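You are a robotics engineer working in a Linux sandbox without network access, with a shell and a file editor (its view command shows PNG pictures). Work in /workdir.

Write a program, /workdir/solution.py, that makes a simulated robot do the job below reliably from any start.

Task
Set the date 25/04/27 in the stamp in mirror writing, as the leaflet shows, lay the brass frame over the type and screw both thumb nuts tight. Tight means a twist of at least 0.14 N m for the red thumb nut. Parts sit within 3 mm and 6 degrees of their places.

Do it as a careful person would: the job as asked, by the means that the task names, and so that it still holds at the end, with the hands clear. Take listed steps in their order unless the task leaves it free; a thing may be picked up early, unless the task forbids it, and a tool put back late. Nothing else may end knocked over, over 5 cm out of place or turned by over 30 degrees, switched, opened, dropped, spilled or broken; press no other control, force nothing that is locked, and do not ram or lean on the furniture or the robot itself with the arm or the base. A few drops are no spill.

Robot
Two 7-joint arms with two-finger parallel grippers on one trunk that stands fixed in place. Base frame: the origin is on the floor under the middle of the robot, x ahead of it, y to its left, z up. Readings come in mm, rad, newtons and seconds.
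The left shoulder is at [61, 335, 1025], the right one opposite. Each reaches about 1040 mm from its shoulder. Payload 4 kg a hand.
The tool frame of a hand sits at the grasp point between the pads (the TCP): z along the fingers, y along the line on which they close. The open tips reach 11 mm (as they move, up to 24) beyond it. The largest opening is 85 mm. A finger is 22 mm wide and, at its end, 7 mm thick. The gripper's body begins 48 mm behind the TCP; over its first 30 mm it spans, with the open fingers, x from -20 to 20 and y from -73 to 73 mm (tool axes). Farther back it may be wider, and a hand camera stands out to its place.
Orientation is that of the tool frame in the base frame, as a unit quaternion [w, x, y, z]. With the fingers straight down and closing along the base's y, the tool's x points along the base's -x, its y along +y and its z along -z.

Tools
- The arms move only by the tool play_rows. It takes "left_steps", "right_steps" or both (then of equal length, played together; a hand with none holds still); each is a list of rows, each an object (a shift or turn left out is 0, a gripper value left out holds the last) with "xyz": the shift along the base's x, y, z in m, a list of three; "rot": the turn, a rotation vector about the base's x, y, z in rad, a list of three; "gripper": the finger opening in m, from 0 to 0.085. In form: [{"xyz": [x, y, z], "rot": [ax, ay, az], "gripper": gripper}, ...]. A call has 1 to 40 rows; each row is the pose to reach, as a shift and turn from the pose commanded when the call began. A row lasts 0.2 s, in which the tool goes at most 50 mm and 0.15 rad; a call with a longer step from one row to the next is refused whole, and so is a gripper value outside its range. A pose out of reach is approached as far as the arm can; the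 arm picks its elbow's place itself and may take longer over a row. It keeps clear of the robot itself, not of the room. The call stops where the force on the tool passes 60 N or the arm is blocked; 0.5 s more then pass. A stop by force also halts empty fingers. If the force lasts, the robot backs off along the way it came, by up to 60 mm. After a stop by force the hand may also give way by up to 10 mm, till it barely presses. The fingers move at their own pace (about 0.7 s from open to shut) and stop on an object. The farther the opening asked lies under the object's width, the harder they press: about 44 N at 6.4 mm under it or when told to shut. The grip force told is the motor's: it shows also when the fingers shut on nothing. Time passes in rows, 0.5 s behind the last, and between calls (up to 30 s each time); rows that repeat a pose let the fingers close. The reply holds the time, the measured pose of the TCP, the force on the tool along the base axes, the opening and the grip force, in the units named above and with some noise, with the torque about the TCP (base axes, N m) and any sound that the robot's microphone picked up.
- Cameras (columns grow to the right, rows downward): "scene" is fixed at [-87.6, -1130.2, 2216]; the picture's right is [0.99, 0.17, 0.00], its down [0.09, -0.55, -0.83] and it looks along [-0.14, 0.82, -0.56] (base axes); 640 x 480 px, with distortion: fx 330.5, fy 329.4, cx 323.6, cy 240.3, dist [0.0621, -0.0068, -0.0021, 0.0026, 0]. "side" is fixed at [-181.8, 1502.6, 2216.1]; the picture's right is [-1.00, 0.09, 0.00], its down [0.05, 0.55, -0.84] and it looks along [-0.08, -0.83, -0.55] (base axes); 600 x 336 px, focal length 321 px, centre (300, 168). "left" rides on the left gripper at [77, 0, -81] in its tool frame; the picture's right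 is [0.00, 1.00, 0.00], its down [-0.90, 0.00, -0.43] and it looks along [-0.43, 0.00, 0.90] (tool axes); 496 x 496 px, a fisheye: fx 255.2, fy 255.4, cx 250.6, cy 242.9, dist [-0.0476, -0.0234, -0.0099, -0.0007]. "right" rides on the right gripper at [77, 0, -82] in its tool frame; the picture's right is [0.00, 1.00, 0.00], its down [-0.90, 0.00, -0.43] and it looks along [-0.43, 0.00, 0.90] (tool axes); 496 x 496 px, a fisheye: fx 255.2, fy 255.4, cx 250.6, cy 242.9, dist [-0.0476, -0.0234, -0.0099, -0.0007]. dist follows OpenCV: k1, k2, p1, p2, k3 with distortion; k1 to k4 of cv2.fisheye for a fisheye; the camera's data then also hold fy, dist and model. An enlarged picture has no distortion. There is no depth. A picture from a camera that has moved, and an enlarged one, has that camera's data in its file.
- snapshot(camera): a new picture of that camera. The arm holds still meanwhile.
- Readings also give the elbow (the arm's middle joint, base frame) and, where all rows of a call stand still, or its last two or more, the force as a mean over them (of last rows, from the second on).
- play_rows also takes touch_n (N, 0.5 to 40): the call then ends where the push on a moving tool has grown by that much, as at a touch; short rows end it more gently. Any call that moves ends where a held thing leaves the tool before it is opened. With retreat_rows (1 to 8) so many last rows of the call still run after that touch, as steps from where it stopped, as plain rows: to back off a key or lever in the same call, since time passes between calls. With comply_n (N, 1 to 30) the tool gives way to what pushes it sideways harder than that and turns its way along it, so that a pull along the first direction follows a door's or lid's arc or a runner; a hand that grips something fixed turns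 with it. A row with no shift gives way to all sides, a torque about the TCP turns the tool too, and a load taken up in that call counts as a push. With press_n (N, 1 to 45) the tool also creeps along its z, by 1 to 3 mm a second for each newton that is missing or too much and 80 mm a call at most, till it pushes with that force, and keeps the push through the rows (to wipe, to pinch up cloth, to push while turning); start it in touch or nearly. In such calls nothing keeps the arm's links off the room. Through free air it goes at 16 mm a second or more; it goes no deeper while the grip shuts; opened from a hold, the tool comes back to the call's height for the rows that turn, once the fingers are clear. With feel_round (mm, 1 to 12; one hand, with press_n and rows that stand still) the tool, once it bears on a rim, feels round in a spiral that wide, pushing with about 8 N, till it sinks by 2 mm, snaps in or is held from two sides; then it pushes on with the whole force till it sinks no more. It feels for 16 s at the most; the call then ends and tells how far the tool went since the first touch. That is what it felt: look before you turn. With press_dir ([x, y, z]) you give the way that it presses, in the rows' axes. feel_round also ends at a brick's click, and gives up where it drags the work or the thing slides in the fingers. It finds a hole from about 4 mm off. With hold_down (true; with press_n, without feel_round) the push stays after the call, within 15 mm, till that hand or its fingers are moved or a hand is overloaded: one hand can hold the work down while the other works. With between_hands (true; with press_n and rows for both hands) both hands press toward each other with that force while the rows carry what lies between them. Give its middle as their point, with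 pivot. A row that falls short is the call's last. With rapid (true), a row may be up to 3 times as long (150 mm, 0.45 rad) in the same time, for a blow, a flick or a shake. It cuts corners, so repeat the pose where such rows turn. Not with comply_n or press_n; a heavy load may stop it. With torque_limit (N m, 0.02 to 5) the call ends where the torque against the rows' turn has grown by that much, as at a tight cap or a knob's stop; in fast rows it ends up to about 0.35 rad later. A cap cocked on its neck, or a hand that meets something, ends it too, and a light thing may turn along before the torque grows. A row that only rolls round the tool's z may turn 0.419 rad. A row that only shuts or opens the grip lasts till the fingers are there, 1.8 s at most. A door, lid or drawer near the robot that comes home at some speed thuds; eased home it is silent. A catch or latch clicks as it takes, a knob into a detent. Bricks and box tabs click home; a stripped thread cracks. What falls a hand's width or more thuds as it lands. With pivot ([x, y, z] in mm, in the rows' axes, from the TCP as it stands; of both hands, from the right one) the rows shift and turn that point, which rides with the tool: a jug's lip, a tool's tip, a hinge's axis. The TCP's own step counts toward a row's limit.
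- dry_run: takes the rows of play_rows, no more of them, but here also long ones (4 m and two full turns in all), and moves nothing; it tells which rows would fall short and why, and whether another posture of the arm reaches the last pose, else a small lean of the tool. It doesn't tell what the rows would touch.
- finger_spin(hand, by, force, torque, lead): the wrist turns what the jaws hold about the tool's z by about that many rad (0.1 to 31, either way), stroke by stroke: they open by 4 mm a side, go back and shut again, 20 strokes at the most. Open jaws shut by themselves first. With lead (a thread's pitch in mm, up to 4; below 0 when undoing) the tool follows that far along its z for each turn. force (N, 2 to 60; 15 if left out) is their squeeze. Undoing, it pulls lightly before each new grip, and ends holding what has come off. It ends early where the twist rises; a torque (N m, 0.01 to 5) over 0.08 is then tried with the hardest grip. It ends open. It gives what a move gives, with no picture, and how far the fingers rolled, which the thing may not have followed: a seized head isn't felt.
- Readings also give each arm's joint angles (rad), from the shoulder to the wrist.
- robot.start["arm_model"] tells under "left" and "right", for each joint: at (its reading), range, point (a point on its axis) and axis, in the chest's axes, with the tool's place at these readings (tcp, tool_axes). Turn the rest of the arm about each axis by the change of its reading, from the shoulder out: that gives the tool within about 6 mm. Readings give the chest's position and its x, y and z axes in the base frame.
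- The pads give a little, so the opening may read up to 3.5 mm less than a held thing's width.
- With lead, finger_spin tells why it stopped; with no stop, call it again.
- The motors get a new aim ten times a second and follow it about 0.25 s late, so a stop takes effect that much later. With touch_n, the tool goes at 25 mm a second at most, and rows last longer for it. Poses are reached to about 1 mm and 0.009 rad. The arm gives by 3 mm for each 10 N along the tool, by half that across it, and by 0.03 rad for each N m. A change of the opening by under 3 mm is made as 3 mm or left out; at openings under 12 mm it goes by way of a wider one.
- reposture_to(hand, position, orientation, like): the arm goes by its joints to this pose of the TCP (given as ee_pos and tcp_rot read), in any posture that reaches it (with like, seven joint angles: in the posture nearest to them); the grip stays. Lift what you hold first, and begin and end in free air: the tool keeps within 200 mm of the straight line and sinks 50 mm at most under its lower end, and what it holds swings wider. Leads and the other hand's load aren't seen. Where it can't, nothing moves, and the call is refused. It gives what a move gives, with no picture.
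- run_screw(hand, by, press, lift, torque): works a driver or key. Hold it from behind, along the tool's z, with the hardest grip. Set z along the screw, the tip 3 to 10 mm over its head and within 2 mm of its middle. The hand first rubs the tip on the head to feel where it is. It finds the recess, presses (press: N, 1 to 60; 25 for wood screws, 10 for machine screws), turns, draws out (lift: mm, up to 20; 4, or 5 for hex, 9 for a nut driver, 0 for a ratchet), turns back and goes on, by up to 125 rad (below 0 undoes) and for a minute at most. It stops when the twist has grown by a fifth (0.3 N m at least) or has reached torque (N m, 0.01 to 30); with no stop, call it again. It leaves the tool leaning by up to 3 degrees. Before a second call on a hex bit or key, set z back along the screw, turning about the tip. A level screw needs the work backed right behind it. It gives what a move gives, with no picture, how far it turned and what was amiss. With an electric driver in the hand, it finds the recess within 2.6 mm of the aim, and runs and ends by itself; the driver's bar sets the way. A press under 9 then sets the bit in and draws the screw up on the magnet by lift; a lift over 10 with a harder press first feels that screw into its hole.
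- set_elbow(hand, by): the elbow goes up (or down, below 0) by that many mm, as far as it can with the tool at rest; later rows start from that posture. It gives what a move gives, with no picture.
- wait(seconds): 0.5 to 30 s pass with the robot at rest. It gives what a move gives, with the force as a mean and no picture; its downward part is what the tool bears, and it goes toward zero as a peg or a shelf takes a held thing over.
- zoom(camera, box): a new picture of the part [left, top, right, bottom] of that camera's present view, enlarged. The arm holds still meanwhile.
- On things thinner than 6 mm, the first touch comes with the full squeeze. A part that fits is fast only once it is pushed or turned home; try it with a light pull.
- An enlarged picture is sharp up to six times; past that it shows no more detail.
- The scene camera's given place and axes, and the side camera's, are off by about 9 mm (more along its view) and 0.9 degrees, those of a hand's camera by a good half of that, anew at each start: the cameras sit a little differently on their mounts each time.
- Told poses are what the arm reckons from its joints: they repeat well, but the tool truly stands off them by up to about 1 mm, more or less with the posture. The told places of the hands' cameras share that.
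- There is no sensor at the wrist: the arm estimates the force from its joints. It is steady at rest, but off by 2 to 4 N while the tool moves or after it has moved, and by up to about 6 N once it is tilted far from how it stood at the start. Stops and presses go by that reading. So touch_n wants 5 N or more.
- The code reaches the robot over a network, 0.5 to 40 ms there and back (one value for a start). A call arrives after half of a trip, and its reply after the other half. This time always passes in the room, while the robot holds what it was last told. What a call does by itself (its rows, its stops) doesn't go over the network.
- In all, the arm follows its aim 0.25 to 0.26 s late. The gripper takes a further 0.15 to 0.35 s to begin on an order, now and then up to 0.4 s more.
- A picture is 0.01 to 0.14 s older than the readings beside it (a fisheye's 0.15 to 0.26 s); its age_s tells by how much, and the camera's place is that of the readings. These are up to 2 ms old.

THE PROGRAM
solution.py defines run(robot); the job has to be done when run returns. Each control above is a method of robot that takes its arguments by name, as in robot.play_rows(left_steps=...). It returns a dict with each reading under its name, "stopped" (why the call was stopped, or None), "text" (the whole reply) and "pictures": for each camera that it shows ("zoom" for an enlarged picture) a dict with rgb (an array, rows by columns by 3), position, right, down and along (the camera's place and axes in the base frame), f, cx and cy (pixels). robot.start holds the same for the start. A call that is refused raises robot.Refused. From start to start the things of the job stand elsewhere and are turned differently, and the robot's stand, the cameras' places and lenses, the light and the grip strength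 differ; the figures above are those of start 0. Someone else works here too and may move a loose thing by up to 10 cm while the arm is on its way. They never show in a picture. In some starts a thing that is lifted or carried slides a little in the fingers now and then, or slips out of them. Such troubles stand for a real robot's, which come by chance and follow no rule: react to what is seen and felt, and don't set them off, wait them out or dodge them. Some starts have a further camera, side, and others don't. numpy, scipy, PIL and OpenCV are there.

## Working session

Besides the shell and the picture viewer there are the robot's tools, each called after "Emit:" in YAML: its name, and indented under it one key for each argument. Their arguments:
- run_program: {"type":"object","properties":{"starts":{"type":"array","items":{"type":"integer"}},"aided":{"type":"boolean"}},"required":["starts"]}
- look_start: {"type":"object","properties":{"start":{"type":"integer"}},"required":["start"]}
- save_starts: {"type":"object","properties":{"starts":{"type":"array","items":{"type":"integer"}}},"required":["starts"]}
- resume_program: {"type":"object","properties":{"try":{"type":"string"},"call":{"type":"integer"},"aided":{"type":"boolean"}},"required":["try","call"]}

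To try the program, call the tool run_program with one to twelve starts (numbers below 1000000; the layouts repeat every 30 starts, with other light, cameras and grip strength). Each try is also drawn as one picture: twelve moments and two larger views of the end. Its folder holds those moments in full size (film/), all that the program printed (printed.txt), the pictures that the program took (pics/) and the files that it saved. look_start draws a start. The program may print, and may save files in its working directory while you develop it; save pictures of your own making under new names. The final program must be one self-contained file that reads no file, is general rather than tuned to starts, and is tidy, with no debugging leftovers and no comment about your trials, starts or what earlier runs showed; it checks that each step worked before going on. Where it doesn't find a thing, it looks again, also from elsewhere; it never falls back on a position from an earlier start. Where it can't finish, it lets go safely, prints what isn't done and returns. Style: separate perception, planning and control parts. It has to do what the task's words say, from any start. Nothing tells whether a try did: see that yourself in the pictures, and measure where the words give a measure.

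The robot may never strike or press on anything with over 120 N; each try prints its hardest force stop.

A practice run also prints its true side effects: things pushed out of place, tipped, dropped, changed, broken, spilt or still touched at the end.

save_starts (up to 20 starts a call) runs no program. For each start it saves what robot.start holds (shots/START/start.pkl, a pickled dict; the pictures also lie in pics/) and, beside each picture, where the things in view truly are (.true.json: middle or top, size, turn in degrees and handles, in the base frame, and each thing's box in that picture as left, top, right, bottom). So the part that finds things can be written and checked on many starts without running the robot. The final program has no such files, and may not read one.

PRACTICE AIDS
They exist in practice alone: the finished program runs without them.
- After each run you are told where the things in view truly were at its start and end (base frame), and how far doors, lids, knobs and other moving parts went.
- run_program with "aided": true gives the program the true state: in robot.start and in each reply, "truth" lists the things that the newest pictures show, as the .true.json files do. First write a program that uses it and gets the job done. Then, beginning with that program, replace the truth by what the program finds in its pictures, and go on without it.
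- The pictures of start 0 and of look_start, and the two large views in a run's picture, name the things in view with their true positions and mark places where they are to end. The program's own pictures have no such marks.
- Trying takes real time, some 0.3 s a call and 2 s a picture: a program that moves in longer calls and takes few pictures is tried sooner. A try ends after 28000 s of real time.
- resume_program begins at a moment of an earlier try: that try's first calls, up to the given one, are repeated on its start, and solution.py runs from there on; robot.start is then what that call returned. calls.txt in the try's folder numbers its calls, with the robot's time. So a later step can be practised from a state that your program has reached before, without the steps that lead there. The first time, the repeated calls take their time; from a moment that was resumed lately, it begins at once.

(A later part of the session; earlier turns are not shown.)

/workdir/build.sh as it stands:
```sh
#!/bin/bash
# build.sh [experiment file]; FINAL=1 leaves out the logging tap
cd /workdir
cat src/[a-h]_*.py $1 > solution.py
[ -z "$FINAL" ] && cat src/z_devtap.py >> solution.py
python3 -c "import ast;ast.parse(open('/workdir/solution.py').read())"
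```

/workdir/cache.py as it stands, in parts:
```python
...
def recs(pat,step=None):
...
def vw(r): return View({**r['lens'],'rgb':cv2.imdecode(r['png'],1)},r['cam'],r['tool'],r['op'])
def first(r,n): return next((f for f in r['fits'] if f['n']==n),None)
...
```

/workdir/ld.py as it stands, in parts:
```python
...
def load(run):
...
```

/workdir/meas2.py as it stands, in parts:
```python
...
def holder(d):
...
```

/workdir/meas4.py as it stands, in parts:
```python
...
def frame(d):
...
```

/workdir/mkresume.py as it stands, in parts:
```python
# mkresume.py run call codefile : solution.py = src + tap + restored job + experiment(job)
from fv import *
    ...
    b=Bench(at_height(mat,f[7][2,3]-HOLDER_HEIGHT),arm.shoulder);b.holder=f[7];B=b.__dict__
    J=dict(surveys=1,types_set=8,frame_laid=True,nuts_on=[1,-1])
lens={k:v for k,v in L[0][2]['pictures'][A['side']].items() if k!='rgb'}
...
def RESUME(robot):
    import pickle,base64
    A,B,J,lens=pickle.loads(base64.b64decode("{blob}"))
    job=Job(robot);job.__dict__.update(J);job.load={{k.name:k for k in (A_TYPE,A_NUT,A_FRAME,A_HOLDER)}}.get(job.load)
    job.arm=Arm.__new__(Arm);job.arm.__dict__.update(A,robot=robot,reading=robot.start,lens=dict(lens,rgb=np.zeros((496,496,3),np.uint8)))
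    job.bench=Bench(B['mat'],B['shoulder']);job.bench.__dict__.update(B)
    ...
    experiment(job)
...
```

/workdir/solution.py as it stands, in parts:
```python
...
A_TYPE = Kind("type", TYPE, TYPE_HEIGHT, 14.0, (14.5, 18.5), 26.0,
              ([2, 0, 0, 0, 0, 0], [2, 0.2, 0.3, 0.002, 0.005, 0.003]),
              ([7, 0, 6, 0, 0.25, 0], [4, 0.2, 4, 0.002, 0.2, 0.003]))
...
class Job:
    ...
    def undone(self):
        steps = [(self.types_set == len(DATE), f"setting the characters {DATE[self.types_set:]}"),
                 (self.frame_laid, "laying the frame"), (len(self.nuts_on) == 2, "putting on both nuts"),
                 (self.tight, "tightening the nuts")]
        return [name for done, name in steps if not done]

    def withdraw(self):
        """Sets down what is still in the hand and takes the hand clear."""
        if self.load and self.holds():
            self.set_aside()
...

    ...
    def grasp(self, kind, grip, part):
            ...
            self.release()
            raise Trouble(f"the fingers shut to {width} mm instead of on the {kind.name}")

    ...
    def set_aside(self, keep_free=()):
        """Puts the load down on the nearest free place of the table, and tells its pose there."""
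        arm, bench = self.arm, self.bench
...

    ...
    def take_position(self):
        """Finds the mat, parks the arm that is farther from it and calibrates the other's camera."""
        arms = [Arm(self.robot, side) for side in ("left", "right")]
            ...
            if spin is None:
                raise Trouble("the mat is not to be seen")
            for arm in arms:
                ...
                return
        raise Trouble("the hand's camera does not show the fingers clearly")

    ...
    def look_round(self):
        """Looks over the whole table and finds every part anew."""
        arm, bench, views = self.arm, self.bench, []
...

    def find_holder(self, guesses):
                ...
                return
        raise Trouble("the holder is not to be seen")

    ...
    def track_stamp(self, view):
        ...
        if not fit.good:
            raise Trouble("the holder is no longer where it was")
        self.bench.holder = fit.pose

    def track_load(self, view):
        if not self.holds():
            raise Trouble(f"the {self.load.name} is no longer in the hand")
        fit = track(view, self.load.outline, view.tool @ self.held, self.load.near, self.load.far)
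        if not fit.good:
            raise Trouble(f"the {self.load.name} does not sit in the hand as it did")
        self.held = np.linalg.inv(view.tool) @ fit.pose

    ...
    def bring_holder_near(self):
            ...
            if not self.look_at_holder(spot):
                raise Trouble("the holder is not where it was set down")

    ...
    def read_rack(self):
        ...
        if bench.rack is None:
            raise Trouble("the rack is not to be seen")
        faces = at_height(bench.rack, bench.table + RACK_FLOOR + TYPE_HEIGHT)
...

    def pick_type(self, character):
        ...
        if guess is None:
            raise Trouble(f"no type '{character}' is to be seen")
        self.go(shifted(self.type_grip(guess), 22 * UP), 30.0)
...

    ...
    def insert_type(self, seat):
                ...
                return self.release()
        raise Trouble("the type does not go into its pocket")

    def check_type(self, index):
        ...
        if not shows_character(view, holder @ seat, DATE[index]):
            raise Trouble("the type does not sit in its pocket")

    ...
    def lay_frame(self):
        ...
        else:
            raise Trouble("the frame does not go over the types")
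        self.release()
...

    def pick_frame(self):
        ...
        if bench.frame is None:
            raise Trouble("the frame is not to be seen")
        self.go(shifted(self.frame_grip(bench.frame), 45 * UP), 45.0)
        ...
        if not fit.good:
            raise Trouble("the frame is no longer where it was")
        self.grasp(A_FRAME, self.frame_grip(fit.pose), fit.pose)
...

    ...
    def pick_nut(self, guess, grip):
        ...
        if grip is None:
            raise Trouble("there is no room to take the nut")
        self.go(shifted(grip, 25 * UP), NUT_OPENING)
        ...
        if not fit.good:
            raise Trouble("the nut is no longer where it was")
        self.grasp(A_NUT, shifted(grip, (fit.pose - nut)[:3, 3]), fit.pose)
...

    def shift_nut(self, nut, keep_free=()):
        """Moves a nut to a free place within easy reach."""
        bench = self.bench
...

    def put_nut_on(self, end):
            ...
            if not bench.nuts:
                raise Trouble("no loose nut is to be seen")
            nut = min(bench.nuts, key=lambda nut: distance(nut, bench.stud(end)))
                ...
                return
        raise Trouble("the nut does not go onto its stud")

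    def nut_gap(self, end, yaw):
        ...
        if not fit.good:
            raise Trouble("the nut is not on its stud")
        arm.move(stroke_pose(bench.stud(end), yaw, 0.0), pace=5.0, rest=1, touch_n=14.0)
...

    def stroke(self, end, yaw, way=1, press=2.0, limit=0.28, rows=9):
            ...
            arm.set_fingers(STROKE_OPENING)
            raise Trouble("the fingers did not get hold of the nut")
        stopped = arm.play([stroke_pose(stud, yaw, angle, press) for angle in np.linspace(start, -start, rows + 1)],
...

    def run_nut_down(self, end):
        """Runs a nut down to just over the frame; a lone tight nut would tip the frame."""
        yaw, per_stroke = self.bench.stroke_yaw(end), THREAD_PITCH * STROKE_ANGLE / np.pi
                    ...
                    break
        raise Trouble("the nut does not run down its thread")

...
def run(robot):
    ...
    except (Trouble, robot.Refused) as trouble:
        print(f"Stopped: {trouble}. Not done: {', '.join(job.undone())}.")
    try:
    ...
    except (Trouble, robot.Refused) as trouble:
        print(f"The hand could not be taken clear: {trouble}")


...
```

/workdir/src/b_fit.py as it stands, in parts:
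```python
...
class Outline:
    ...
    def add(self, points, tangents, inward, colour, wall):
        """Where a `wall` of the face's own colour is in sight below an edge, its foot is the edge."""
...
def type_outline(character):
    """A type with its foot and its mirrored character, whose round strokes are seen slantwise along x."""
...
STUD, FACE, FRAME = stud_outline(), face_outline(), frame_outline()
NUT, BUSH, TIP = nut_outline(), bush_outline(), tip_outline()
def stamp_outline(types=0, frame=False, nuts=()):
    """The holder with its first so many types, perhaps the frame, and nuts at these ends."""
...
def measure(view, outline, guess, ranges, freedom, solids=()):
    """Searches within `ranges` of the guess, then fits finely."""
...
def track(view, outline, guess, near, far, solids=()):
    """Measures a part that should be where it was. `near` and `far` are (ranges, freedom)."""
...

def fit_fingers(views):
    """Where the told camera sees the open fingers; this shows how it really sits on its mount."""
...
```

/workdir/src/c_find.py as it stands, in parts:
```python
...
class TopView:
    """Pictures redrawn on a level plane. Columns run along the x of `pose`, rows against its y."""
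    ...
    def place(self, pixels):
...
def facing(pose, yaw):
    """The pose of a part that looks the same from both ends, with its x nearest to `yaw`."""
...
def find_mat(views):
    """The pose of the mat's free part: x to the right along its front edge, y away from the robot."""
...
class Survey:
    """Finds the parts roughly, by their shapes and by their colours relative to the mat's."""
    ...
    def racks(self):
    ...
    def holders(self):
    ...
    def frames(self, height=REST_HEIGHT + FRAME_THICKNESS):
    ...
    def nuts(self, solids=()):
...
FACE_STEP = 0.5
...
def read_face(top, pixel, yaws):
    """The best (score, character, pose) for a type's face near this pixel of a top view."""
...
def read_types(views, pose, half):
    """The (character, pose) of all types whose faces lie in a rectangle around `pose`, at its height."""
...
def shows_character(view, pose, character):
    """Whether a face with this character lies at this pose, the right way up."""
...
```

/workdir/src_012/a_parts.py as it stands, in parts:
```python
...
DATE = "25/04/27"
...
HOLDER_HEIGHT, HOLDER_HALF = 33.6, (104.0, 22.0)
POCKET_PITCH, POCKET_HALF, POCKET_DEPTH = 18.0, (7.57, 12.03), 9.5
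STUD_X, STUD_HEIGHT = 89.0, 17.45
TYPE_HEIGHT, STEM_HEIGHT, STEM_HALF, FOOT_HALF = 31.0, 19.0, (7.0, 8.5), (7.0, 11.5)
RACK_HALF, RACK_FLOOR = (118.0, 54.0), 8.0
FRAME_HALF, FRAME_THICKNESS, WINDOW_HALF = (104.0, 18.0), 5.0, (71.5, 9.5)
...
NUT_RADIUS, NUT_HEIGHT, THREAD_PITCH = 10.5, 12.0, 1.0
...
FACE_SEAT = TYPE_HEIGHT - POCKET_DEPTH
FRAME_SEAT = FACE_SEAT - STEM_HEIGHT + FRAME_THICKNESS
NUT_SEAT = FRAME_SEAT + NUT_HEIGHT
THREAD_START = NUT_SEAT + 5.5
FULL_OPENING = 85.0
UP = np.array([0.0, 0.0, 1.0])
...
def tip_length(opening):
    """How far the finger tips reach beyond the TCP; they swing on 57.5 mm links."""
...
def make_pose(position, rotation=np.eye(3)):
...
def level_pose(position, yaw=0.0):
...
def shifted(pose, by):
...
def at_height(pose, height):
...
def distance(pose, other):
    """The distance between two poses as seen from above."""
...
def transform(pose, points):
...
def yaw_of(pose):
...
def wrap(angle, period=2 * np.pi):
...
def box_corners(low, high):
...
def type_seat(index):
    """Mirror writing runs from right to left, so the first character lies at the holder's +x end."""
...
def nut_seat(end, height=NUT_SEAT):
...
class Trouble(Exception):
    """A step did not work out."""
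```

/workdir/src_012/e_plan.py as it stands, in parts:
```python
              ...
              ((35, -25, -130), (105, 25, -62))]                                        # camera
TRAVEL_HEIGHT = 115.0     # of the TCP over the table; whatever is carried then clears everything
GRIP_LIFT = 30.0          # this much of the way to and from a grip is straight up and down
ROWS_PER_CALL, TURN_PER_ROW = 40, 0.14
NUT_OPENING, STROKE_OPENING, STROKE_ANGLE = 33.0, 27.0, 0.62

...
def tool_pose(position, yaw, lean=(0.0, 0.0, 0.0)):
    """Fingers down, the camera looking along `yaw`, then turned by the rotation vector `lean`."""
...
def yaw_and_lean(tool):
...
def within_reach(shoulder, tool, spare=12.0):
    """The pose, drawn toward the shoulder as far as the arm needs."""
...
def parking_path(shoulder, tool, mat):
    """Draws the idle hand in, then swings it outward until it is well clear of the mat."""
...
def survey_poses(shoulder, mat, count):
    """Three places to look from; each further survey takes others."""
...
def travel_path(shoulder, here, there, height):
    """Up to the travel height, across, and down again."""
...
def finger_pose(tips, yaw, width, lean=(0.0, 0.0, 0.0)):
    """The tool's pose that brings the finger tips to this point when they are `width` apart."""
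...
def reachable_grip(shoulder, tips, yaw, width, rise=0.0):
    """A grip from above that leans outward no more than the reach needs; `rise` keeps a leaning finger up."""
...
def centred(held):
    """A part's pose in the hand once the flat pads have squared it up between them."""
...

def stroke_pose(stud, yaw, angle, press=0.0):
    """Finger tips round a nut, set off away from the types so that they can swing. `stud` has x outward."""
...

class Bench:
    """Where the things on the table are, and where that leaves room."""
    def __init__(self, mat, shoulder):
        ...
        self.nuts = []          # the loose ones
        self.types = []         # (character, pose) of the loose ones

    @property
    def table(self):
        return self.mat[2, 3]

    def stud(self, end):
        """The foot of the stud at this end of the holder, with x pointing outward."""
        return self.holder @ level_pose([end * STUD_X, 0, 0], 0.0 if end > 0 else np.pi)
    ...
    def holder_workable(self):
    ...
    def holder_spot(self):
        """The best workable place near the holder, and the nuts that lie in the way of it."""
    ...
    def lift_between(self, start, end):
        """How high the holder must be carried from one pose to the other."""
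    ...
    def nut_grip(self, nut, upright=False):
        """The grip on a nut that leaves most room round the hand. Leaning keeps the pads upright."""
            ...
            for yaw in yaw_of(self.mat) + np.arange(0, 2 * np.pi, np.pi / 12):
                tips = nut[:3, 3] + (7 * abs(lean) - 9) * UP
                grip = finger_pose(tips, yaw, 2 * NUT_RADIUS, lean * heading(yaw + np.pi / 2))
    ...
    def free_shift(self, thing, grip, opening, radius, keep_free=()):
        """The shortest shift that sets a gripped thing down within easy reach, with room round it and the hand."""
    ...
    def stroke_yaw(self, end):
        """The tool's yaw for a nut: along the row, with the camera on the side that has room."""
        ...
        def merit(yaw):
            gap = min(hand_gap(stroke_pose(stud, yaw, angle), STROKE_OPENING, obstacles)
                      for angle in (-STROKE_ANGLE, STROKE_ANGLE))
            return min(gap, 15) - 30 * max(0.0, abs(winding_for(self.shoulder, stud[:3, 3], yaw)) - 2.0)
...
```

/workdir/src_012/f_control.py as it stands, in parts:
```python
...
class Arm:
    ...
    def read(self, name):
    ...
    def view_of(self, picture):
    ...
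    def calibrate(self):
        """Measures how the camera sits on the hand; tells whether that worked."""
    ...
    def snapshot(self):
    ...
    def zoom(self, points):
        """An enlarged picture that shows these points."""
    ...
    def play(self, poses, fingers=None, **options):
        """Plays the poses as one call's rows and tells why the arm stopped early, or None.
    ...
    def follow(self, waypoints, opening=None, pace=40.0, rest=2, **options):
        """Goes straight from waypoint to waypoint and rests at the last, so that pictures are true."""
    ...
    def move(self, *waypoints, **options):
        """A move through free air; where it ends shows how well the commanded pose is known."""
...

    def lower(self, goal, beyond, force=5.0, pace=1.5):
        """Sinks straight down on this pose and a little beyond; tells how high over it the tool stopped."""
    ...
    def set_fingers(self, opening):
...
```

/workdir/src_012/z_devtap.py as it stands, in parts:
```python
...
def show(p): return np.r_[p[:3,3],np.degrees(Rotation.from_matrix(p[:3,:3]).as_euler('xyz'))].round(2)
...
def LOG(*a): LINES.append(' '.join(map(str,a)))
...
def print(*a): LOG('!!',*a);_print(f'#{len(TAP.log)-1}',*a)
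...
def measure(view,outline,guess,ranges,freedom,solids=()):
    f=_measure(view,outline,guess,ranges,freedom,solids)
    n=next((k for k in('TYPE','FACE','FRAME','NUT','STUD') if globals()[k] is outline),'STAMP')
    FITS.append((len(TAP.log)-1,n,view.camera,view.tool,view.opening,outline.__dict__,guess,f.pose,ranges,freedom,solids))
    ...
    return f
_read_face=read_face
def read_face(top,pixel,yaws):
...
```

```bash
cd /workdir && cat > src/g_job.py <<'E'
# ======================================================================================
# The job's steps
# ======================================================================================

# Searches as (ranges, freedom): for a stamp that should not have moved, and for one that may have.
STAMP_NEAR = ([2, 2, 0, 0, 0, 0], [2, 2, 0.3, 0, 0, 0.004])
STAMP_FAR = ([9, 9, 0, 0, 0, 0.06], [5, 5, 0.3, 0, 0, 0.05])
# Sideways offsets for renewed tries at a fit, in the holder's axes.
PROBES = [(0, 0), (0, 0), (0.5, 0), (-0.5, 0), (0, 0.5), (0, -0.5), (1, 0), (-1, 0), (0, 1), (0, -1)]
SNUG_TWIST, TIGHT_TWIST = 0.09, 0.2       # N m; the job asks for 0.14


class Kind:
    """How one kind of part is held. `freedom` tells how well its pose between the fingers is known."""

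    def __init__(self, name, height, radius, widths, opening, outline=None, freedom=None):
        self.name, self.height, self.radius = name, height, radius
        self.widths, self.opening, self.outline, self.freedom = widths, opening, outline, freedom


TYPES = {character: Kind(f"type '{character}'", TYPE_HEIGHT, 14.0, (14.5, 18.5), 26.0, type_outline(character),
                         [1, 0.2, 0.3, 0.002, 0.005, 0.003]) for character in DATE}
A_FRAME = Kind("frame", FRAME_THICKNESS, FRAME_HALF[0], (33.0, 38.0), 46.0, FRAME, [1, 0.5, 0.5, 0.01, 0.02, 0.01])
A_NUT = Kind("nut", NUT_HEIGHT, NUT_RADIUS, (17.0, 22.5), 28.0, NUT, [1, 0.3, 0.3, 0, 0, 0])
A_HOLDER = Kind("holder", HOLDER_HEIGHT, HOLDER_HALF[0], (34.0, 50.0), 50.0)


class Job:
    def __init__(self, robot):
        self.robot = robot
        self.arm = self.bench = None
        self.load = self.held = None        # the kind of part in the hand, and its pose there
        self.surveys = 0
        self.types_set, self.frame_laid, self.tight = 0, False, False
        self.nuts_on, self.nuts_down = set(), set()     # as ends of the holder, 1 and -1

    # ---- the whole job

    def do(self):
        """Goes step by step; after a step that failed it frees the hand and looks at everything anew."""
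        self.take_position()
        failures = 0
        while not self.tight:
            try:
                if failures or not self.surveys:
                    self.put_down()
                    self.look_round()
                    self.bring_holder_near()
                self.next_step()
                failures = 0
            except (Trouble, self.robot.Refused) as trouble:
                failures += 1
                if failures == 6 or self.surveys > 20:
                    raise
                print(f"Looking again: {trouble}.")

    def next_step(self):
        if self.types_set < len(DATE):
            self.set_type()
        elif not self.frame_laid:
            self.lay_frame()
        elif self.nuts_on - self.nuts_down:
            self.run_nut_down(max(self.nuts_on - self.nuts_down))
        elif len(self.nuts_on) < 2:
            self.put_nut_on(max({1, -1} - self.nuts_on))
        else:
            self.tighten()

    def undone(self):
        steps = [(self.types_set == len(DATE), f"setting the characters {DATE[self.types_set:]}"),
                 (self.frame_laid, "laying the frame"), (len(self.nuts_on) == 2, "putting on both nuts"),
                 (self.tight, "tightening the nuts")]
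        return [name for done, name in steps if not done]

    def withdraw(self):
        """Sets down what is still in the hand and takes the hand clear."""
        self.put_down()
        self.go(survey_poses(self.arm.shoulder, self.bench.mat, 0)[1])

    # ---- moving and handling

    def go(self, goal, opening=None):
        arm = self.arm
        arm.move(*travel_path(arm.shoulder, arm.aim, goal, self.bench.table + TRAVEL_HEIGHT), opening=opening)

    def go_look(self, pose, back, height):
        tool = tool_pose(transform(pose, [back, 0, height]), yaw_of(pose))
        self.go(within_reach(self.arm.shoulder, tool), FULL_OPENING)

    def holds(self):
        return self.load.widths[0] < self.arm.opening < self.load.widths[1]

    def grasp(self, kind, grip, part):
        self.arm.move(grip, pace=5.0, rest=1, touch_n=14.0)
        self.arm.set_fingers(0.0)
        self.load, self.held = kind, centred(np.linalg.inv(self.arm.tool) @ part)
        if not self.holds():
            width = self.arm.opening
            self.release()
            raise Trouble(f"the fingers shut to {width} mm instead of on the {kind.name}")

    def release(self):
        self.arm.set_fingers(max(self.load.opening, self.arm.opening + 6))
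        self.load = self.held = None

    def tool_for(self, part):
        return part @ np.linalg.inv(self.held)

    def set_down(self, part):
        """Lowers the load to this pose by touch and lets go."""
        goal = self.tool_for(part)
        self.go(shifted(goal, GRIP_LIFT * UP))
        for _ in range(3):
            if self.arm.lower(goal, 2.0, pace=2.0) < 5:
                break
        self.release()

    def set_aside(self, keep_free=()):
        """Puts the load down on the nearest free place of the table, and tells its pose there."""
        part = self.arm.tool @ self.held
        part = level_pose([*part[:2, 3], self.bench.table + self.load.height], yaw_of(part))
        shift = self.bench.free_shift(part, self.tool_for(part), self.load.opening, self.load.radius, keep_free)
        self.set_down(shifted(part, shift))
        return shifted(part, shift)

    def put_down(self):
        """Frees the hand: the frame goes back to where it lay, a smaller part to a free place."""
        if self.load is None or not self.holds():
            self.load = self.held = None
        elif self.load is A_FRAME:
            self.set_down(self.bench.frame)
        elif self.load is A_NUT:
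            self.set_aside()
        else:
            self.bench.strays.append(self.set_aside())

    # ---- finding the things

    def take_position(self):
        """Finds the mat, parks the arm that is farther from it and calibrates the other's camera."""
        arms = [Arm(self.robot, side) for side in ("left", "right")]
        views = [arm.view_of(arm.lens) for arm in arms]
        for spin in (0.7, -1.4, None):
            mat = find_mat(views)
            if mat is not None:
                break
            if spin is None:
                raise Trouble("the mat is not to be seen")
            for arm in arms:
                arm.move(tool_pose(arm.aim[:3, 3], yaw_and_lean(arm.aim)[0] + spin))
                views.append(arm.snapshot())
        arm, idle = sorted(arms, key=lambda arm: np.linalg.norm(arm.shoulder - mat[:3, 3]))
        self.arm, self.bench = arm, Bench(mat, arm.shoulder)
        idle.move(*parking_path(idle.shoulder, idle.tool, mat))
        for pose in survey_poses(arm.shoulder, mat, 0):
            self.go(pose)
            if arm.calibrate():
                return
        raise Trouble("the hand's camera does not show the fingers clearly")

    def stamp(self):
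        return stamp_outline(self.types_set, self.frame_laid, self.nuts_on)

    def look_round(self):
        """Looks over the whole table and finds every part anew."""
        arm, bench, views = self.arm, self.bench, []
        self.surveys += 1
        for pose in survey_poses(arm.shoulder, bench.mat, self.surveys - 1):
            self.go(pose, FULL_OPENING)
            views.append(arm.snapshot())
        survey = Survey(views, bench.mat)
        self.find_stamp(survey)
        bench.rack, bench.types = next(iter(survey.racks()), None), []
        bench.nuts = survey.nuts([(bench.holder, [((-104, -22, -HOLDER_HEIGHT), (104, 22, THREAD_START))])])
        bench.frame = None if self.frame_laid else next(iter(survey.frames()), None)
        if bench.rest is None:
            bench.rest = bench.frame

    def find_stamp(self, survey):
        """Finds the holder, and sees whether a type or the frame has got into place meanwhile."""
        bench, was_laid = self.bench, self.frame_laid
        known = [] if bench.holder is None else [bench.holder]
        options = [] if self.nuts_on else [(False, guess) for guess in survey.holders() + known]
        if self.types_set == len(DATE):
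            options = [(True, guess) for guess in survey.frames(HOLDER_HEIGHT + FRAME_SEAT)] + options
        for self.frame_laid, guess in options:
            guess = at_height(guess, bench.table + HOLDER_HEIGHT)
            view = self.look_at_holder(facing(guess, yaw_of(bench.holder)) if known else guess)
            if view:
                self.types_set = max(self.types_set, characters_set(view, bench.holder))
                return
        self.frame_laid = was_laid
        raise Trouble("the holder is not to be seen")

    def look_at_holder(self, guess):
        """Measures the holder, and with it the table's height. Returns the picture if the holder is there."""
        bench, (ranges, freedom) = self.bench, STAMP_FAR
        self.go_look(guess, 0, 85)
        view = self.arm.zoom(transform(guess, box_corners((-116, -32, 0), (116, 32, 20))))
        fit = measure(view, self.stamp(), guess, ranges, freedom)
        freedom = [5, 5, 0.3 if self.types_set else 3, 0, 0, 0.05]
        fit = measure(view, self.stamp(), fit.pose, np.divide(ranges, 4), freedom)
        if not fit.good:
            return None
        bench.holder = fit.pose
        bench.mat = at_height(bench.mat, fit.pose[2, 3] - HOLDER_HEIGHT)
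        return view

    def inspect(self):
        """Checks from above that the stamp is where it was, with all that has been put on it."""
        view = self.look_at_holder(self.bench.holder)
        if not view or characters_set(view, self.bench.holder) < self.types_set:
            raise Trouble("the stamp does not look as it should")

    def track_stamp(self, view):
        solids = [(view.tool @ self.held, self.load.outline.boxes)] if self.load else []
        fit = track(view, self.stamp(), self.bench.holder, STAMP_NEAR, STAMP_FAR, solids)
        if not fit.good:
            raise Trouble("the holder is no longer where it was")
        self.bench.holder = fit.pose

    def track_load(self, view):
        if not self.holds():
            raise Trouble(f"the {self.load.name} is no longer in the hand")
        fit = track_held(view, self.load.outline, view.tool @ self.held, self.load.freedom)
        if not fit.good:
            raise Trouble(f"the {self.load.name} does not sit in the hand as it did")
        self.held = np.linalg.inv(view.tool) @ fit.pose

    def hover(self, seat, lift, low, high):
        """Holds the load over its seat and measures it in a picture of this box round the seat."""
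        self.go(self.tool_for(shifted(self.bench.holder @ seat, lift * UP)))
        view = self.arm.zoom(transform(self.bench.holder @ seat, box_corners(low, (*high, lift))))
        self.track_load(view)
        return view

    # ---- making the holder workable

    def bring_holder_near(self):
        bench = self.bench
        for _ in range(3):
            if bench.holder_workable():
                return
            spot, in_way = bench.holder_spot()
            for nut in in_way:
                self.shift_nut(nut, [(spot, HOLDER_HALF)])
            if in_way:
                self.inspect()
            self.carry_holder(spot)
            if not self.look_at_holder(spot):
                raise Trouble("the holder is not where it was set down")

    def carry_holder(self, spot):
        arm, bench = self.arm, self.bench
        grip = reachable_grip(arm.shoulder, bench.holder[:3, 3] - 22 * UP, yaw_of(bench.holder), 44.0, rise=22.0)
        self.go(shifted(grip, GRIP_LIFT * UP), 66.0)
        self.track_stamp(arm.zoom(transform(bench.holder, box_corners((-110, -28, 0), (20, 28, 20)))))
        lift = bench.lift_between(bench.holder, spot) * UP
        self.grasp(A_HOLDER, grip, bench.holder)
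        goal = finger_pose(spot[:3, 3] - 22 * UP, yaw_of(spot), 44.0)
        try:
            arm.move(within_reach(arm.shoulder, shifted(grip, lift), 0.0), shifted(goal, lift), pace=10.0)
        finally:
            arm.lower(at_height(arm.aim, goal[2, 3]), 6.0, force=10.0, pace=2.5)
            self.release()

    # ---- the types

    def set_type(self):
        arm, bench = self.arm, self.bench
        character, seat = DATE[self.types_set], type_seat(self.types_set)
        self.pick_type(character)
        self.insert_type(seat)
        self.go(shifted(arm.aim, 35 * UP))
        view = arm.zoom(transform(bench.holder @ seat, box_corners((-40, -22, -FACE_SEAT), (14, 22, 0))))
        if not shows_character(view, bench.holder @ seat, character):
            raise Trouble("the type does not sit in its pocket")
        self.types_set += 1

    def read_rack(self):
        bench = self.bench
        if bench.rack is None:
            raise Trouble("the rack is not to be seen")
        faces = at_height(bench.rack, bench.table + RACK_FLOOR + TYPE_HEIGHT)
        self.go_look(faces, 50, 130)
        views = [self.arm.zoom(transform(faces, box_corners((side * 125, -60, 0), (side * -10, 60, 0))))
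                 for side in (-1, 1)]
        bench.types = read_types(views, faces, RACK_HALF)

    def pick_type(self, character):
        arm, bench, kind = self.arm, self.bench, TYPES[character]
        if not bench.types:
            self.read_rack()
        bench.types = [(character, pose) for pose in bench.strays] + bench.types
        bench.strays = []
        guess = next((pose for name, pose in bench.types if name == character), None)
        if guess is None:
            raise Trouble(f"no {kind.name} is to be seen")
        self.go(shifted(self.type_grip(guess), 23 * UP), 30.0)
        view = arm.zoom(transform(guess, box_corners((-16, -20, -TYPE_HEIGHT), (16, 20, 0))))
        fit = measure(view, kind.outline, guess, [4, 4, 0, 0, 0, 0.1], [3, 3, 0.3, 0, 0, 0.1])
        if not fit.good or not shows_character(view, fit.pose, character):
            raise Trouble(f"the {kind.name} is no longer where it was")
        bench.types = [(name, pose) for name, pose in bench.types if pose is not guess]
        self.grasp(kind, self.type_grip(fit.pose), fit.pose)

    def type_grip(self, pose):
        return reachable_grip(self.arm.shoulder, transform(pose, [-2.5, 0, -15.5]), yaw_of(pose), 2 * STEM_HALF[1])

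    def insert_type(self, seat):
        self.track_stamp(self.hover(seat, TYPE_HEIGHT + 6, (-50, -24, -FACE_SEAT), (14, 24)))
        for probe in PROBES:
            self.track_stamp(self.hover(seat, POCKET_DEPTH + 7, (-45, -22, -FACE_SEAT), (11, 22)))
            goal = self.tool_for(self.bench.holder @ seat @ make_pose([*probe, 0]))
            if self.arm.lower(goal, 2.0) < POCKET_DEPTH - 5:
                return self.release()
        raise Trouble("the type does not go into its pocket")

    # ---- the frame

    def lay_frame(self):
        """The frame hides the holder, so that is measured first and then only checked through the window."""
        arm, bench, seat = self.arm, self.bench, make_pose(FRAME_SEAT * UP)
        self.inspect()
        self.pick_frame()
        clear = FACE_SEAT - FRAME_SEAT + FRAME_THICKNESS
        self.hover(seat, clear + 14, (-112, -26, 0), (30, 26))
        for probe in PROBES:
            view = self.hover(seat, clear + 5, (-108, -24, 0), (30, 24))
            if not all(shows_character(view, bench.holder @ type_seat(index), DATE[index]) for index in (5, 6)):
                raise Trouble("the holder is no longer where it was")
            goal = self.tool_for(bench.holder @ seat @ make_pose([*probe, 0]))
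            lowest = bench.holder[2, 3] + 1.0 + tip_length(2 * FRAME_HALF[1])       # the tips stay over the holder
            if arm.lower(at_height(goal, max(goal[2, 3], lowest)), 0.0) < 4:
                self.release()
                self.frame_laid = True
                return self.inspect()
        raise Trouble("the frame does not go over the types")

    def pick_frame(self):
        arm, bench = self.arm, self.bench
        if bench.frame is None:
            raise Trouble("the frame is not to be seen")
        self.go(shifted(self.frame_grip(bench.frame), 50 * UP), 45.0)
        view = arm.zoom(transform(bench.frame, box_corners((-116, -28, 0), (60, 28, 0))))
        fit = measure(view, FRAME, bench.frame, [9, 5, 0, 0, 0, 0.05], [5, 5, 1, 0, 0, 0.05])
        if not fit.good:
            raise Trouble("the frame is no longer where it was")
        bench.frame = bench.rest = fit.pose
        self.grasp(A_FRAME, self.frame_grip(fit.pose), fit.pose)

    def frame_grip(self, pose):
        tips = [*pose[:2, 3], max(pose[2, 3] - 12, self.bench.table + 1)]
        return reachable_grip(self.arm.shoulder, np.array(tips), yaw_of(pose), 2 * FRAME_HALF[1], rise=18.0)

    # ---- the nuts

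    def pick_nut(self, guess, grip):
        arm, bench = self.arm, self.bench
        if grip is None:
            raise Trouble("there is no room to take the nut")
        self.go(shifted(grip, 26 * UP), NUT_OPENING)
        nut = level_pose(guess[:3, 3], yaw_and_lean(grip)[0])
        view = arm.zoom(transform(nut, box_corners((-22, -22, -NUT_HEIGHT), (22, 22, 0))))
        fit = measure(view, NUT, nut, [7, 7, 0, 0, 0, 0], [5, 5, 0.3, 0, 0, 0])
        if not fit.good:
            raise Trouble("the nut is no longer where it was")
        self.grasp(A_NUT, shifted(grip, (fit.pose - nut)[:3, 3]), fit.pose)
        bench.nuts = [other for other in bench.nuts if other is not guess]

    def shift_nut(self, nut, keep_free=()):
        """Moves a nut to a free place within easy reach."""
        bench = self.bench
        self.pick_nut(nut, bench.nut_grip(nut))
        bench.nuts.append(self.set_aside(keep_free))
        return bench.nuts[-1]

    def put_nut_on(self, end):
        arm, bench = self.arm, self.bench
        bench.frame = None
        if not bench.nuts:
            raise Trouble("no loose nut is to be seen")
        nut = min(bench.nuts, key=lambda nut: distance(nut, bench.stud(end)))
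        if bench.nut_grip(nut, upright=True) is None:
            nut = self.shift_nut(nut)
        self.pick_nut(nut, bench.nut_grip(nut, upright=True))
        seat = nut_seat(end, THREAD_START) @ level_pose([0, 0, 0], bench.stroke_yaw(end) - yaw_of(bench.holder))
        for probe in PROBES:
            view = self.hover(seat, 28, (-45, -24, FRAME_SEAT - THREAD_START), (14, 24))
            self.track_stamp(view)
            stud = measure(view, STUD, bench.stud(end), [1, 1, 0, 0, 0, 0], [0.6, 0.6, 0, 0, 0, 0],
                           [(view.tool @ self.held, NUT.boxes)])
            goal = self.tool_for(bench.holder @ seat @ make_pose([*probe, 0]))
            goal = shifted(goal, (stud.pose - bench.stud(end))[:3, 3] * stud.good)
            arm.follow([shifted(goal, 10 * UP)], pace=5.0, rest=0, touch_n=12.0)
            if arm.lower(goal, 3.0, pace=1.0) < 2:
                self.release()
                self.nuts_on.add(end)
                return
        raise Trouble("the nut does not go onto its stud")

    def look_at_nut(self, end, swing=0.0):
        """Measures how far a nut stands over the frame. The holder may have turned along by up to `swing`."""
        arm, bench = self.arm, self.bench
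        yaw = bench.stroke_yaw(end)
        self.go(shifted(stroke_pose(bench.stud(end), yaw, 0.0), 18 * UP), STROKE_OPENING)
        seat = nut_seat(end) @ level_pose([0, 0, 0], yaw - yaw_of(bench.holder))
        view = arm.zoom(transform(bench.holder @ seat, box_corners((-50, -24, -NUT_HEIGHT), (22, 24, 6))))
        bench.holder = follow_turn(view, self.stamp(), bench.holder, nut_seat(end), -swing)
        self.track_stamp(view)
        gap = nut_gap(view, bench.holder @ seat)
        if gap is None:
            self.nuts_on.discard(end)
            raise Trouble("the nut is not on its stud")
        arm.move(stroke_pose(bench.stud(end), bench.stroke_yaw(end), 0.0), pace=5.0, rest=1, touch_n=14.0)
        return gap

    def stroke(self, end, swing, press):
        """Takes the nut and turns it, aiming `press` too low so that the holder stays put.

        Tells the twist at the end: the torque that goes when the fingers open and nothing else moves.
        """
        arm, stud, yaw = self.arm, self.bench.stud(end), self.bench.stroke_yaw(end)
        now, start = wrap(yaw_and_lean(arm.aim)[0] - yaw), swing / 2
        stopped = arm.play([stroke_pose(stud, yaw, angle) for angle in [*angles(now, start), start, start]], {-1: 0.0})
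        if not stopped and A_NUT.widths[0] < arm.opening < A_NUT.widths[1]:
            stopped = arm.play([stroke_pose(stud, yaw, angle, press) for angle in [start, *angles(start, -start)]])
        gripped, twist, tool = arm.opening > A_NUT.widths[0], arm.twist, arm.tool
        arm.set_fingers(STROKE_OPENING)
        if stopped or not gripped:
            raise Trouble("the fingers did not get hold of the nut")
        return twist - arm.twist if np.linalg.norm((arm.tool - tool)[:3, 3]) < 0.25 else 0.0

    def run_nut_down(self, end):
        """Runs a nut down to just over the frame; a lone tight nut would tip the frame."""
        for _ in range(6):
            strokes = int((self.look_at_nut(end) - 0.25) / THREAD_PITCH * 2 * np.pi / LONG_SWING)
            if strokes < 2:
                return self.nuts_down.add(end)
            for _ in range(min(strokes, 16)):
                if self.stroke(end, LONG_SWING, 4.0) > SNUG_TWIST:
                    break
        raise Trouble("the nut does not run down its thread")

    def tighten(self):
        raise Trouble("not written")


def run(robot):
    job = Job(robot)
    try:
        job.do()
    except (Trouble, robot.Refused) as trouble:
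        print(f"Stopped: {trouble}. Not done: {', '.join(job.undone())}.")
    try:
        if job.bench:
            job.withdraw()
    except (Trouble, robot.Refused) as trouble:
        print(f"The hand could not be taken clear: {trouble}")
E
python3 - <<'E'
def edit(p,pairs):
    s=open(p).read()
    for a,b in pairs:
        assert s.count(a)==1,(p,s.count(a),a);s=s.replace(a,b)
    open(p,'w').write(s)
edit('src/b_fit.py',[('def fit_fingers(','''def follow_turn(view, outline, pose, pivot, limit):
    """The pose of a part that may have turned about `pivot`, by any angle up to `limit`."""
    guesses = [pose @ pivot @ level_pose([0, 0, 0], angle) @ np.linalg.inv(pivot)
               for angle in np.linspace(0, limit, int(abs(limit) / 0.05) + 1)]
    fits = [measure(view, outline, guess, [2, 2, 0, 0, 0, 0], [2, 2, 0.3, 0, 0, 0.03]) for guess in guesses]
    return max(fits, key=lambda fit: fit.quality * fit.count).pose if limit else pose


def nut_gap(view, seat):
    """How far a nut stands over its seat, or None. Near the seat, the stud's tip in its bore tells exactly."""
    nut = measure(view, NUT, shifted(seat, 3 * UP), [1, 1, 4, 0, 0, 0], [0.5, 0.5, 4, 0, 0, 0])
    if not nut.good:
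        return None
    gap = nut.pose[2, 3] - seat[2, 3]
    bush = measure(view, BUSH, nut.pose, [1, 1, 0, 0, 0, 0], [2, 2, 0, 0, 0, 0])
    tip = measure(view, TIP, shifted(bush.pose, -3.5 * UP), [0, 0, 2.5, 0, 0, 0], [0, 0, 3, 0, 0, 0])
    exact = (bush.pose - tip.pose)[2, 3] + STUD_HEIGHT - NUT_SEAT
    return exact if gap < 3.5 and tip.good and abs(exact - gap) < 1.6 else gap - 1.0


def fit_fingers(''')])
s=open('src/c_find.py').read().rstrip('\n')+'''


def characters_set(view, holder):
    """How many of the date's characters, from the first on, show in their pockets."""
    return next((index for index, character in enumerate(DATE)
                 if not shows_character(view, holder @ type_seat(index), character)), len(DATE))


''';open('src/c_find.py','w').write(s)
edit('src/e_plan.py',[('NUT_OPENING, STROKE_OPENING, STROKE_ANGLE = 33.0, 27.0, 0.62','NUT_OPENING, STROKE_OPENING = 33.0, 27.0\nLONG_SWING = 1.24         # the widest turn of the fingers round a nut that stays clear of the types'),
('for angle in (-STROKE_ANGLE, STROKE_ANGLE))','for angle in (-LONG_SWING / 2, LONG_SWING / 2))'),
('(7 * abs(lean) - 9) * UP','(9 * abs(lean) - 10.5) * UP'),
('TRAVEL_HEIGHT = 115.0','TRAVEL_HEIGHT = 110.0'),
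("        self.types = []         # (character, pose) of the loose ones\n","        self.types = []         # (character, pose) of the loose ones\n        self.strays = []\n"),
('def stroke_pose(','''def angles(start, end):
    return np.linspace(start, end, int(abs(end - start) / TURN_PER_ROW) + 2)


def stroke_pose(''')])
edit('src/f_control.py',[('force=5.0','force=7.0'),('''    @property
    def winding(self):''','''    @property
    def twist(self):
        return self.read("ft_torque")[2]

    @property
    def winding(self):''')])
edit('src/z_devtap.py',[("next((k for k in('TYPE','FACE','FRAME','NUT','STUD') if globals()[k] is outline),'STAMP')","next((k for k in('FACE','FRAME','NUT','STUD','BUSH','TIP') if globals()[k] is outline),'TYPE' if any(outline is t.outline for t in TYPES.values()) else 'STAMP')"),
("_read_face=read_face","""_track_held=track_held
def track_held(view,outline,guess,freedom):
    n0=len(FITS);f=_track_held(view,outline,guess,freedom)
    if len(FITS)==n0:
        n='FRAME' if outline is FRAME else 'NUT' if outline is NUT else 'TYPE'
        FITS.append((len(TAP.log)-1,n,view.camera,view.tool,view.opening,outline.__dict__,guess,f.pose,None,freedom,()))
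        LOG(f'    fit{len(FITS)-1}',n,show(f.pose),'d',show(np.linalg.inv(guess)@f.pose),f'q={f.quality:.2f} n={f.count} SLID')
    return f
_read_face=read_face""")])
edit('mkresume.py',[("(A_TYPE,A_NUT,A_FRAME,A_HOLDER)","(*TYPES.values(),A_NUT,A_FRAME,A_HOLDER)"),("nuts_on=[1,-1]","nuts_on={1,-1},nuts_down={1,-1}")])
E
cat > t25.py <<'E'
from cache import *
res={}
for r in recs('012',['nut_gap']):
    f=first(r,'NUT')
    if not f: continue
    v=vw(r);g=nut_gap(v,shifted(f['guess'],-3*UP))
    res.setdefault((r['run'][-2:],r['ctx'][1]),[]).append(f"{5.75-r['ctx'][2]:.1f}:{g if g is None else round(g,2)}")
for k,v in res.items(): print(k,' '.join(v))
for r in recs('012',['look_at_holder']):
    f=r['fits'][-1];v=vw(r);n=characters_set(v,f['pose'])
    if n or f['npts']!=252: 
        sc=[]
        for i in range(n):
            top=TopView([v],f['pose']@type_seat(i),(12,12),FACE_STEP);s,c,p=read_face(top,top.middle,[0.0]);sc.append((round(s,2),round(float(distance(p,top.pose)),1)))
        print(r['run'],r['call'],f['npts'],n,min(sc,default=0),max([x[1] for x in sc],default=0))
E
python3 t25.py
```

```text
('62', 1) 5.8:4.13 3.4:3.48 2.0:2.03 2.0:1.98 0.1:0.04
('62', -1) 5.8:3.93 3.4:3.37 2.0:1.91 2.0:1.89 1.7:2.0 -0.6:-0.27
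('63', 1) 5.8:5.2 3.4:2.72 1.0:1.12 0.2:0.34 0.2:0.35 -0.5:-0.33
('63', -1) 5.8:4.44 3.4:3.47 1.4:1.46 0.6:0.64 0.6:0.65 -0.7:-0.24 -0.7:-0.26
('64', 1) 5.8:4.83 3.4:3.25 1.0:0.99 0.0:0.0 0.0:-0.02 -0.5:-0.5
('64', -1) 5.8:4.73 3.4:2.69 1.0:0.98 1.0:0.98 0.7:1.04 -0.7:-0.31
('66', 1) 5.8:4.14 3.7:3.79 1.5:1.62 1.5:1.63 1.1:1.21 1.1:1.24 -0.6:-0.36
('66', -1) 5.8:3.87 3.4:3.48 1.6:1.71 0.4:0.44 0.4:0.45 -0.7:-0.62 -1.0:-0.55 -1.1:-0.65 -1.4:-0.51 -1.4:-0.51 -1.7:-0.47
('70', 1) 5.8:5.09 5.7:4.79 3.9:3.08 3.6:2.66 2.0:2.07 1.3:1.38 0.9:1.0 0.9:1.01 0.4:0.46
('70', -1) 5.8:5.05 4.3:3.9 2.0:2.0 -0.0:-0.01 -0.0:0.03 -0.2:0.17 -0.3:0.08
('72', 1) 5.8:3.94 4.3:2.56 2.8:2.85 2.0:2.07 2.0:2.08 0.2:0.28
('72', -1) 5.8:4.15 3.4:2.87 1.0:0.96 0.4:0.35 0.4:0.35 -0.8:-0.45 -0.9:-0.49
('77', 1) 5.8:5.2 3.4:3.06 1.0:0.86 0.0:-0.13
('77', -1) 5.8:4.32 3.4:3.27 1.2:1.0 1.2:1.07 -0.7:-0.52 -1.1:-0.74
012_start62 130 140 1 (np.float64(0.93), 0.5) 0.5
012_start62 150 476 8 (np.float64(0.97), 0.5) 0.5
012_start62 409 452 8 (np.float64(0.97), 0.0) 0.7
012_start63 132 476 8 (np.float64(0.96), 0.5) 0.7
012_start63 147 476 1 (np.float64(0.99), 0.5) 0.5
012_start63 149 476 0 0 0
012_start63 157 476 1 (np.float64(0.99), 0.5) 0.5
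012_start63 424 452 8 (np.float64(0.98), 0.0) 0.7
012_start64 127 476 8 (np.float64(0.99), 0.0) 0.5
012_start64 384 452 8 (np.float64(0.97), 0.5) 0.7
012_start66 136 476 8 (np.float64(0.97), 0.5) 0.7
012_start66 353 452 8 (np.float64(0.98), 0.0) 0.7
012_start66 387 452 8 (np.float64(0.96), 0.5) 0.7
012_start66 442 452 8 (np.float64(0.98), 0.5) 0.7
012_start66 461 452 8 (np.float64(0.96), 0.5) 0.7
012_start68 120 156 1 (np.float64(0.99), 0.5) 0.5
012_start68 160 364 0 0 0
012_start68 169 364 8 (np.float64(0.97), 0.5) 0.5
012_start68 182 364 8 (np.float64(0.97), 0.5) 0.7
012_start68 195 364 8 (np.float64(0.97), 0.5) 0.7
012_start70 124 476 8 (np.float64(0.97), 0.5) 0.7
012_start70 399 452 0 0 0
012_start72 139 476 8 (np.float64(0.98), 0.0) 0.5
012_start72 405 452 0 0 0
012_start74 145 476 8 (np.float64(0.99), 0.0) 0.7
012_start74 154 364 0 0 0
012_start74 157 364 0 0 0
012_start74 165 364 0 0 0
012_start74 167 364 0 0 0
012_start74 175 364 0 0 0
012_start74 177 364 0 0 0
012_start74 185 364 0 0 0
012_start74 188 364 0 0 0
012_start75 143 364 0 0 0
012_start75 145 364 0 0 0
012_start75 153 364 8 (np.float64(0.97), 0.0) 0.7
012_start75 165 364 0 0 0
012_start75 167 364 0 0 0
012_start75 175 364 0 0 0
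012_start75 177 364 0 0 0
012_start76 78 188 1 (np.float64(0.99), 0.0) 0.0
012_start76 94 188 4 (np.float64(0.97), 0.5) 0.5
012_start76 105 188 4 (np.float64(0.97), 0.7) 0.7
012_start76 116 188 4 (np.float64(0.98), 0.5) 0.5
012_start77 132 476 8 (np.float64(0.99), 0.0) 0.0
012_start77 370 452 8 (np.float64(0.97), 0.0) 0.5
012_start77 402 452 8 (np.float64(0.99), 0.0) 0.0
012_start79 79 204 1 (np.float64(0.82), 0.0) 0.0
012_start79 89 204 0 0 0
012_start79 99 204 1 (np.float64(0.98), 0.0) 0.0
012_start79 109 204 1 (np.float64(0.96), 0.0) 0.0
```

```bash
cd /workdir && cat > exp/tw2.py <<'E'
def experiment(job):
    b=job.bench;arm=job.arm
    job.run_nut_down(1)
    def series(end,press,swing,n,lim):
        job.look_at_nut(end)
        for i in range(n):
            y=yaw_of(b.holder);t=job.stroke(end,swing,press);a,c=TAP.log[-2][2],TAP.log[-1][2];s=arm.side
            g=job.look_at_nut(end,swing);dy=wrap(yaw_of(b.holder)-y)
            print(f"end {end} press {press} twist {t:.2f} F {a[s+'_wrist_force'][2]-c[s+'_wrist_force'][2]:.1f} sunk {a[s+'_ee_pos'][2]-stroke_pose(b.stud(end),0,0)[2,3]:.1f} then {c[s+'_ee_pos'][2]-a[s+'_ee_pos'][2]:.1f} w {a[s+'_gripper_width']} gap {g:.2f} spun {dy:.3f}", 'HEARD' if 'heard' in a['text'] else '')
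            if t>lim or dy<-0.1: break
    series(-1,8,.8,5,.08);series(1,8,.8,5,.08)
    series(-1,8,.4,8,.3);series(1,8,.4,8,.3)
    series(-1,14,.3,6,.35);series(1,14,.3,6,.35)
    series(-1,20,.3,4,.45);series(1,20,.3,4,.45)
    job.inspect()
E
python3 mkresume.py 012_start70 346 exp/tw2.py
```

```text
(no output)
```

Emit:
resume_program:
  try: "012_start70"
  call: 346

```text
start 70: the program ran to its end; ended at 1063 s after 225 calls; force stops 0; side effects: none; picture: runs/014_start70/film.png
truly, at the start (base frame, mm): date stamp holder middle [607.0, -482.0, 745.0], turned -125.0 degrees; zero type middle [718.0, -234.0, 744.0], turned -138.0 degrees; two type middle [661.0, -285.0, 744.0], turned -138.0 degrees; two type middle [633.0, -311.0, 744.0], turned -138.0 degrees; four type middle [577.0, -362.0, 744.0], turned -138.0 degrees; five type middle [680.0, -193.0, 744.0], turned -138.0 degrees; seven type middle [652.0, -218.0, 744.0], turned -138.0 degrees; slash type middle [595.0, -269.0, 744.0], turned -138.0 degrees; slash type middle [567.0, -295.0, 744.0], turned -138.0 degrees; brass clamp frame middle [438.0, -471.0, 732.0], turned -122.0 degrees; red thumb nut middle [713.0, -381.0, 726.0], turned 138.0 degrees; red thumb nut middle [293.0, -602.0, 726.0], turned 24.0 degrees; drinking water tap middle [484.0, 103.0, 807.0], turned to 0.0 degrees (shut 0.0, open 25.0); frame rest middle [438.0, -471.0, 725.0], turned -122.0 degrees; mailer leaflet middle [510.0, -857.0, 853.0], turned 45.0 degrees; three type middle [605.0, -336.0, 744.0], turned -138.0 degrees
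truly, at the end (base frame, mm): date stamp holder middle [594.0, -457.0, 745.0], turned -164.0 degrees; zero type middle [586.0, -459.0, 760.0], turned -164.0 degrees; two type middle [534.0, -474.0, 760.0], turned -164.0 degrees; two type middle [638.0, -445.0, 760.0], turned -164.0 degrees; four type middle [603.0, -454.0, 760.0], turned -164.0 degrees; five type middle [551.0, -469.0, 760.0], turned -164.0 degrees; seven type middle [655.0, -440.0, 760.0], turned -164.0 degrees; slash type middle [568.0, -464.0, 760.0], turned -164.0 degrees; slash type middle [620.0, -450.0, 760.0], turned -164.0 degrees; brass clamp frame middle [595.0, -456.0, 758.0], turned -164.0 degrees; red thumb nut middle [509.0, -481.0, 767.0], turned 138.0 degrees; red thumb nut middle [680.0, -433.0, 767.0], turned -3.0 degrees; three type middle [605.0, -336.0, 744.0], turned -138.0 degrees; frame rest middle [438.0, -471.0, 725.0], turned -122.0 degrees; type rack middle [628.0, -277.0, 726.0], turned -138.0 degrees; eight type middle [624.0, -244.0, 744.0], turned -138.0 degrees
truly, parts that move: drinking water tap turns from 0 (shut) to 25 (open) degrees: 0 at the start, 0 to 0 on the way, 0 at the end
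.11 spun -0.003 
#30 end -1 press 8 twist 0.00 F 12.1 sunk -0.0 then 0.0 w 20.9 gap -0.23 spun 0.003 
#36 end -1 press 8 twist 0.02 F 11.8 sunk 0.5 then 0.0 w 20.9 gap -0.37 spun -0.001 
#42 end -1 press 8 twist 0.14 F 9.9 sunk -1.3 then 0.0 w 19.2 gap -0.45 spun 0.002 
#51 end 1 press 8 twist 0.03 F 13.1 sunk 0.2 then 0.0 w 19.7 gap 0.27 spun 0.004 
#57 end 1 press 8 twist 0.06 F 13.5 sunk 0.0 then 0.0 w 19.7 gap 0.13 spun -0.002 
#63 end 1 press 8 twist 0.10 F 13.9 sunk -0.0 then 0.0 w 19.2 gap 0.02 spun -0.001 
#72 end -1 press 8 twist 0.04 F 8.6 sunk -1.6 then -0.1 w 20.9 gap 0.21 spun -0.007 
#78 end -1 press 8 twist 0.12 F 8.6 sunk -2.1 then -0.1 w 20.9 gap 0.32 spun 0.000 
#84 end -1 press 8 twist 0.16 F 9.2 sunk -1.5 then -0.1 w 20.9 gap 0.28 spun -0.003 
#90 end -1 press 8 twist 0.22 F 9.4 sunk -0.1 then 0.0 w 19.9 gap 0.49 spun -0.199 
#100 end 1 press 8 twist 0.00 F 14.1 sunk -0.6 then 0.2 w 20.4 gap 0.00 spun 0.001 
#106 end 1 press 8 twist 0.00 F 11.9 sunk -1.1 then 0.0 w 19.2 gap 0.01 spun -0.002 
#113 end 1 press 8 twist 0.16 F 13.0 sunk -0.4 then -0.1 w 20.9 gap -0.08 spun -0.004 
#120 end 1 press 8 twist 0.22 F 13.3 sunk -0.0 then 0.0 w 19.7 gap -0.17 spun 0.001 
#127 end 1 press 8 twist 0.00 F 10.1 sunk -1.9 then 0.0 w 19.7 gap -0.12 spun -0.004 
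#133 end 1 press 8 twist 0.16 F 8.0 sunk -2.5 then 0.1 w 19.2 gap -0.19 spun -0.004 
#139 end 1 press 8 twist 0.20 F 9.6 sunk -1.8 then 0.0 w 19.2 gap -0.21 spun -0.002 
#145 end 1 press 8 twist 0.14 F 9.7 sunk -2.6 then 0.0 w 19.2 gap -0.20 spun -0.003 
#154 end -1 press 14 twist 0.20 F 15.8 sunk -3.2 then -0.1 w 20.9 gap -0.45 spun 0.004 
#160 end -1 press 14 twist 0.36 F 15.5 sunk -1.9 then 0.0 w 19.9 gap 0.52 spun -0.162 
#169 end 1 press 14 twist 0.15 F 15.9 sunk -5.5 then 0.0 w 19.7 gap -0.23 spun 0.003 
#175 end 1 press 14 twist -0.04 F 17.0 sunk -5.5 then 0.0 w 19.7 gap -0.23 spun -0.003 
#181 end 1 press 14 twist 0.13 F 14.8 sunk -5.6 then 0.0 w 19.7 gap -0.19 spun -0.001 
#187 end 1 press 14 twist 0.11 F 16.3 sunk -5.4 then 0.1 w 19.7 gap -0.17 spun -0.000 
#193 end 1 press 14 twist -0.04 F 16.4 sunk -5.4 then 0.0 w 19.7 gap -0.20 spun -0.003 
#199 end 1 press 14 twist 0.13 F 17.2 sunk -5.4 then 0.0 w 19.7 gap -0.21 spun -0.003 
#208 end -1 press 20 twist 0.34 F 17.9 sunk -5.6 then 0.0 w 19.7 gap 0.34 spun -0.117 
#217 end 1 press 20 twist 0.25 F 27.2 sunk -5.9 then -0.1 w 20.9 gap -0.22 spun -0.004 
#223 end 1 press 20 twist 0.00 F 25.2 sunk -6.0 then 0.0 w 19.9 gap -0.23 spun -0.150
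```

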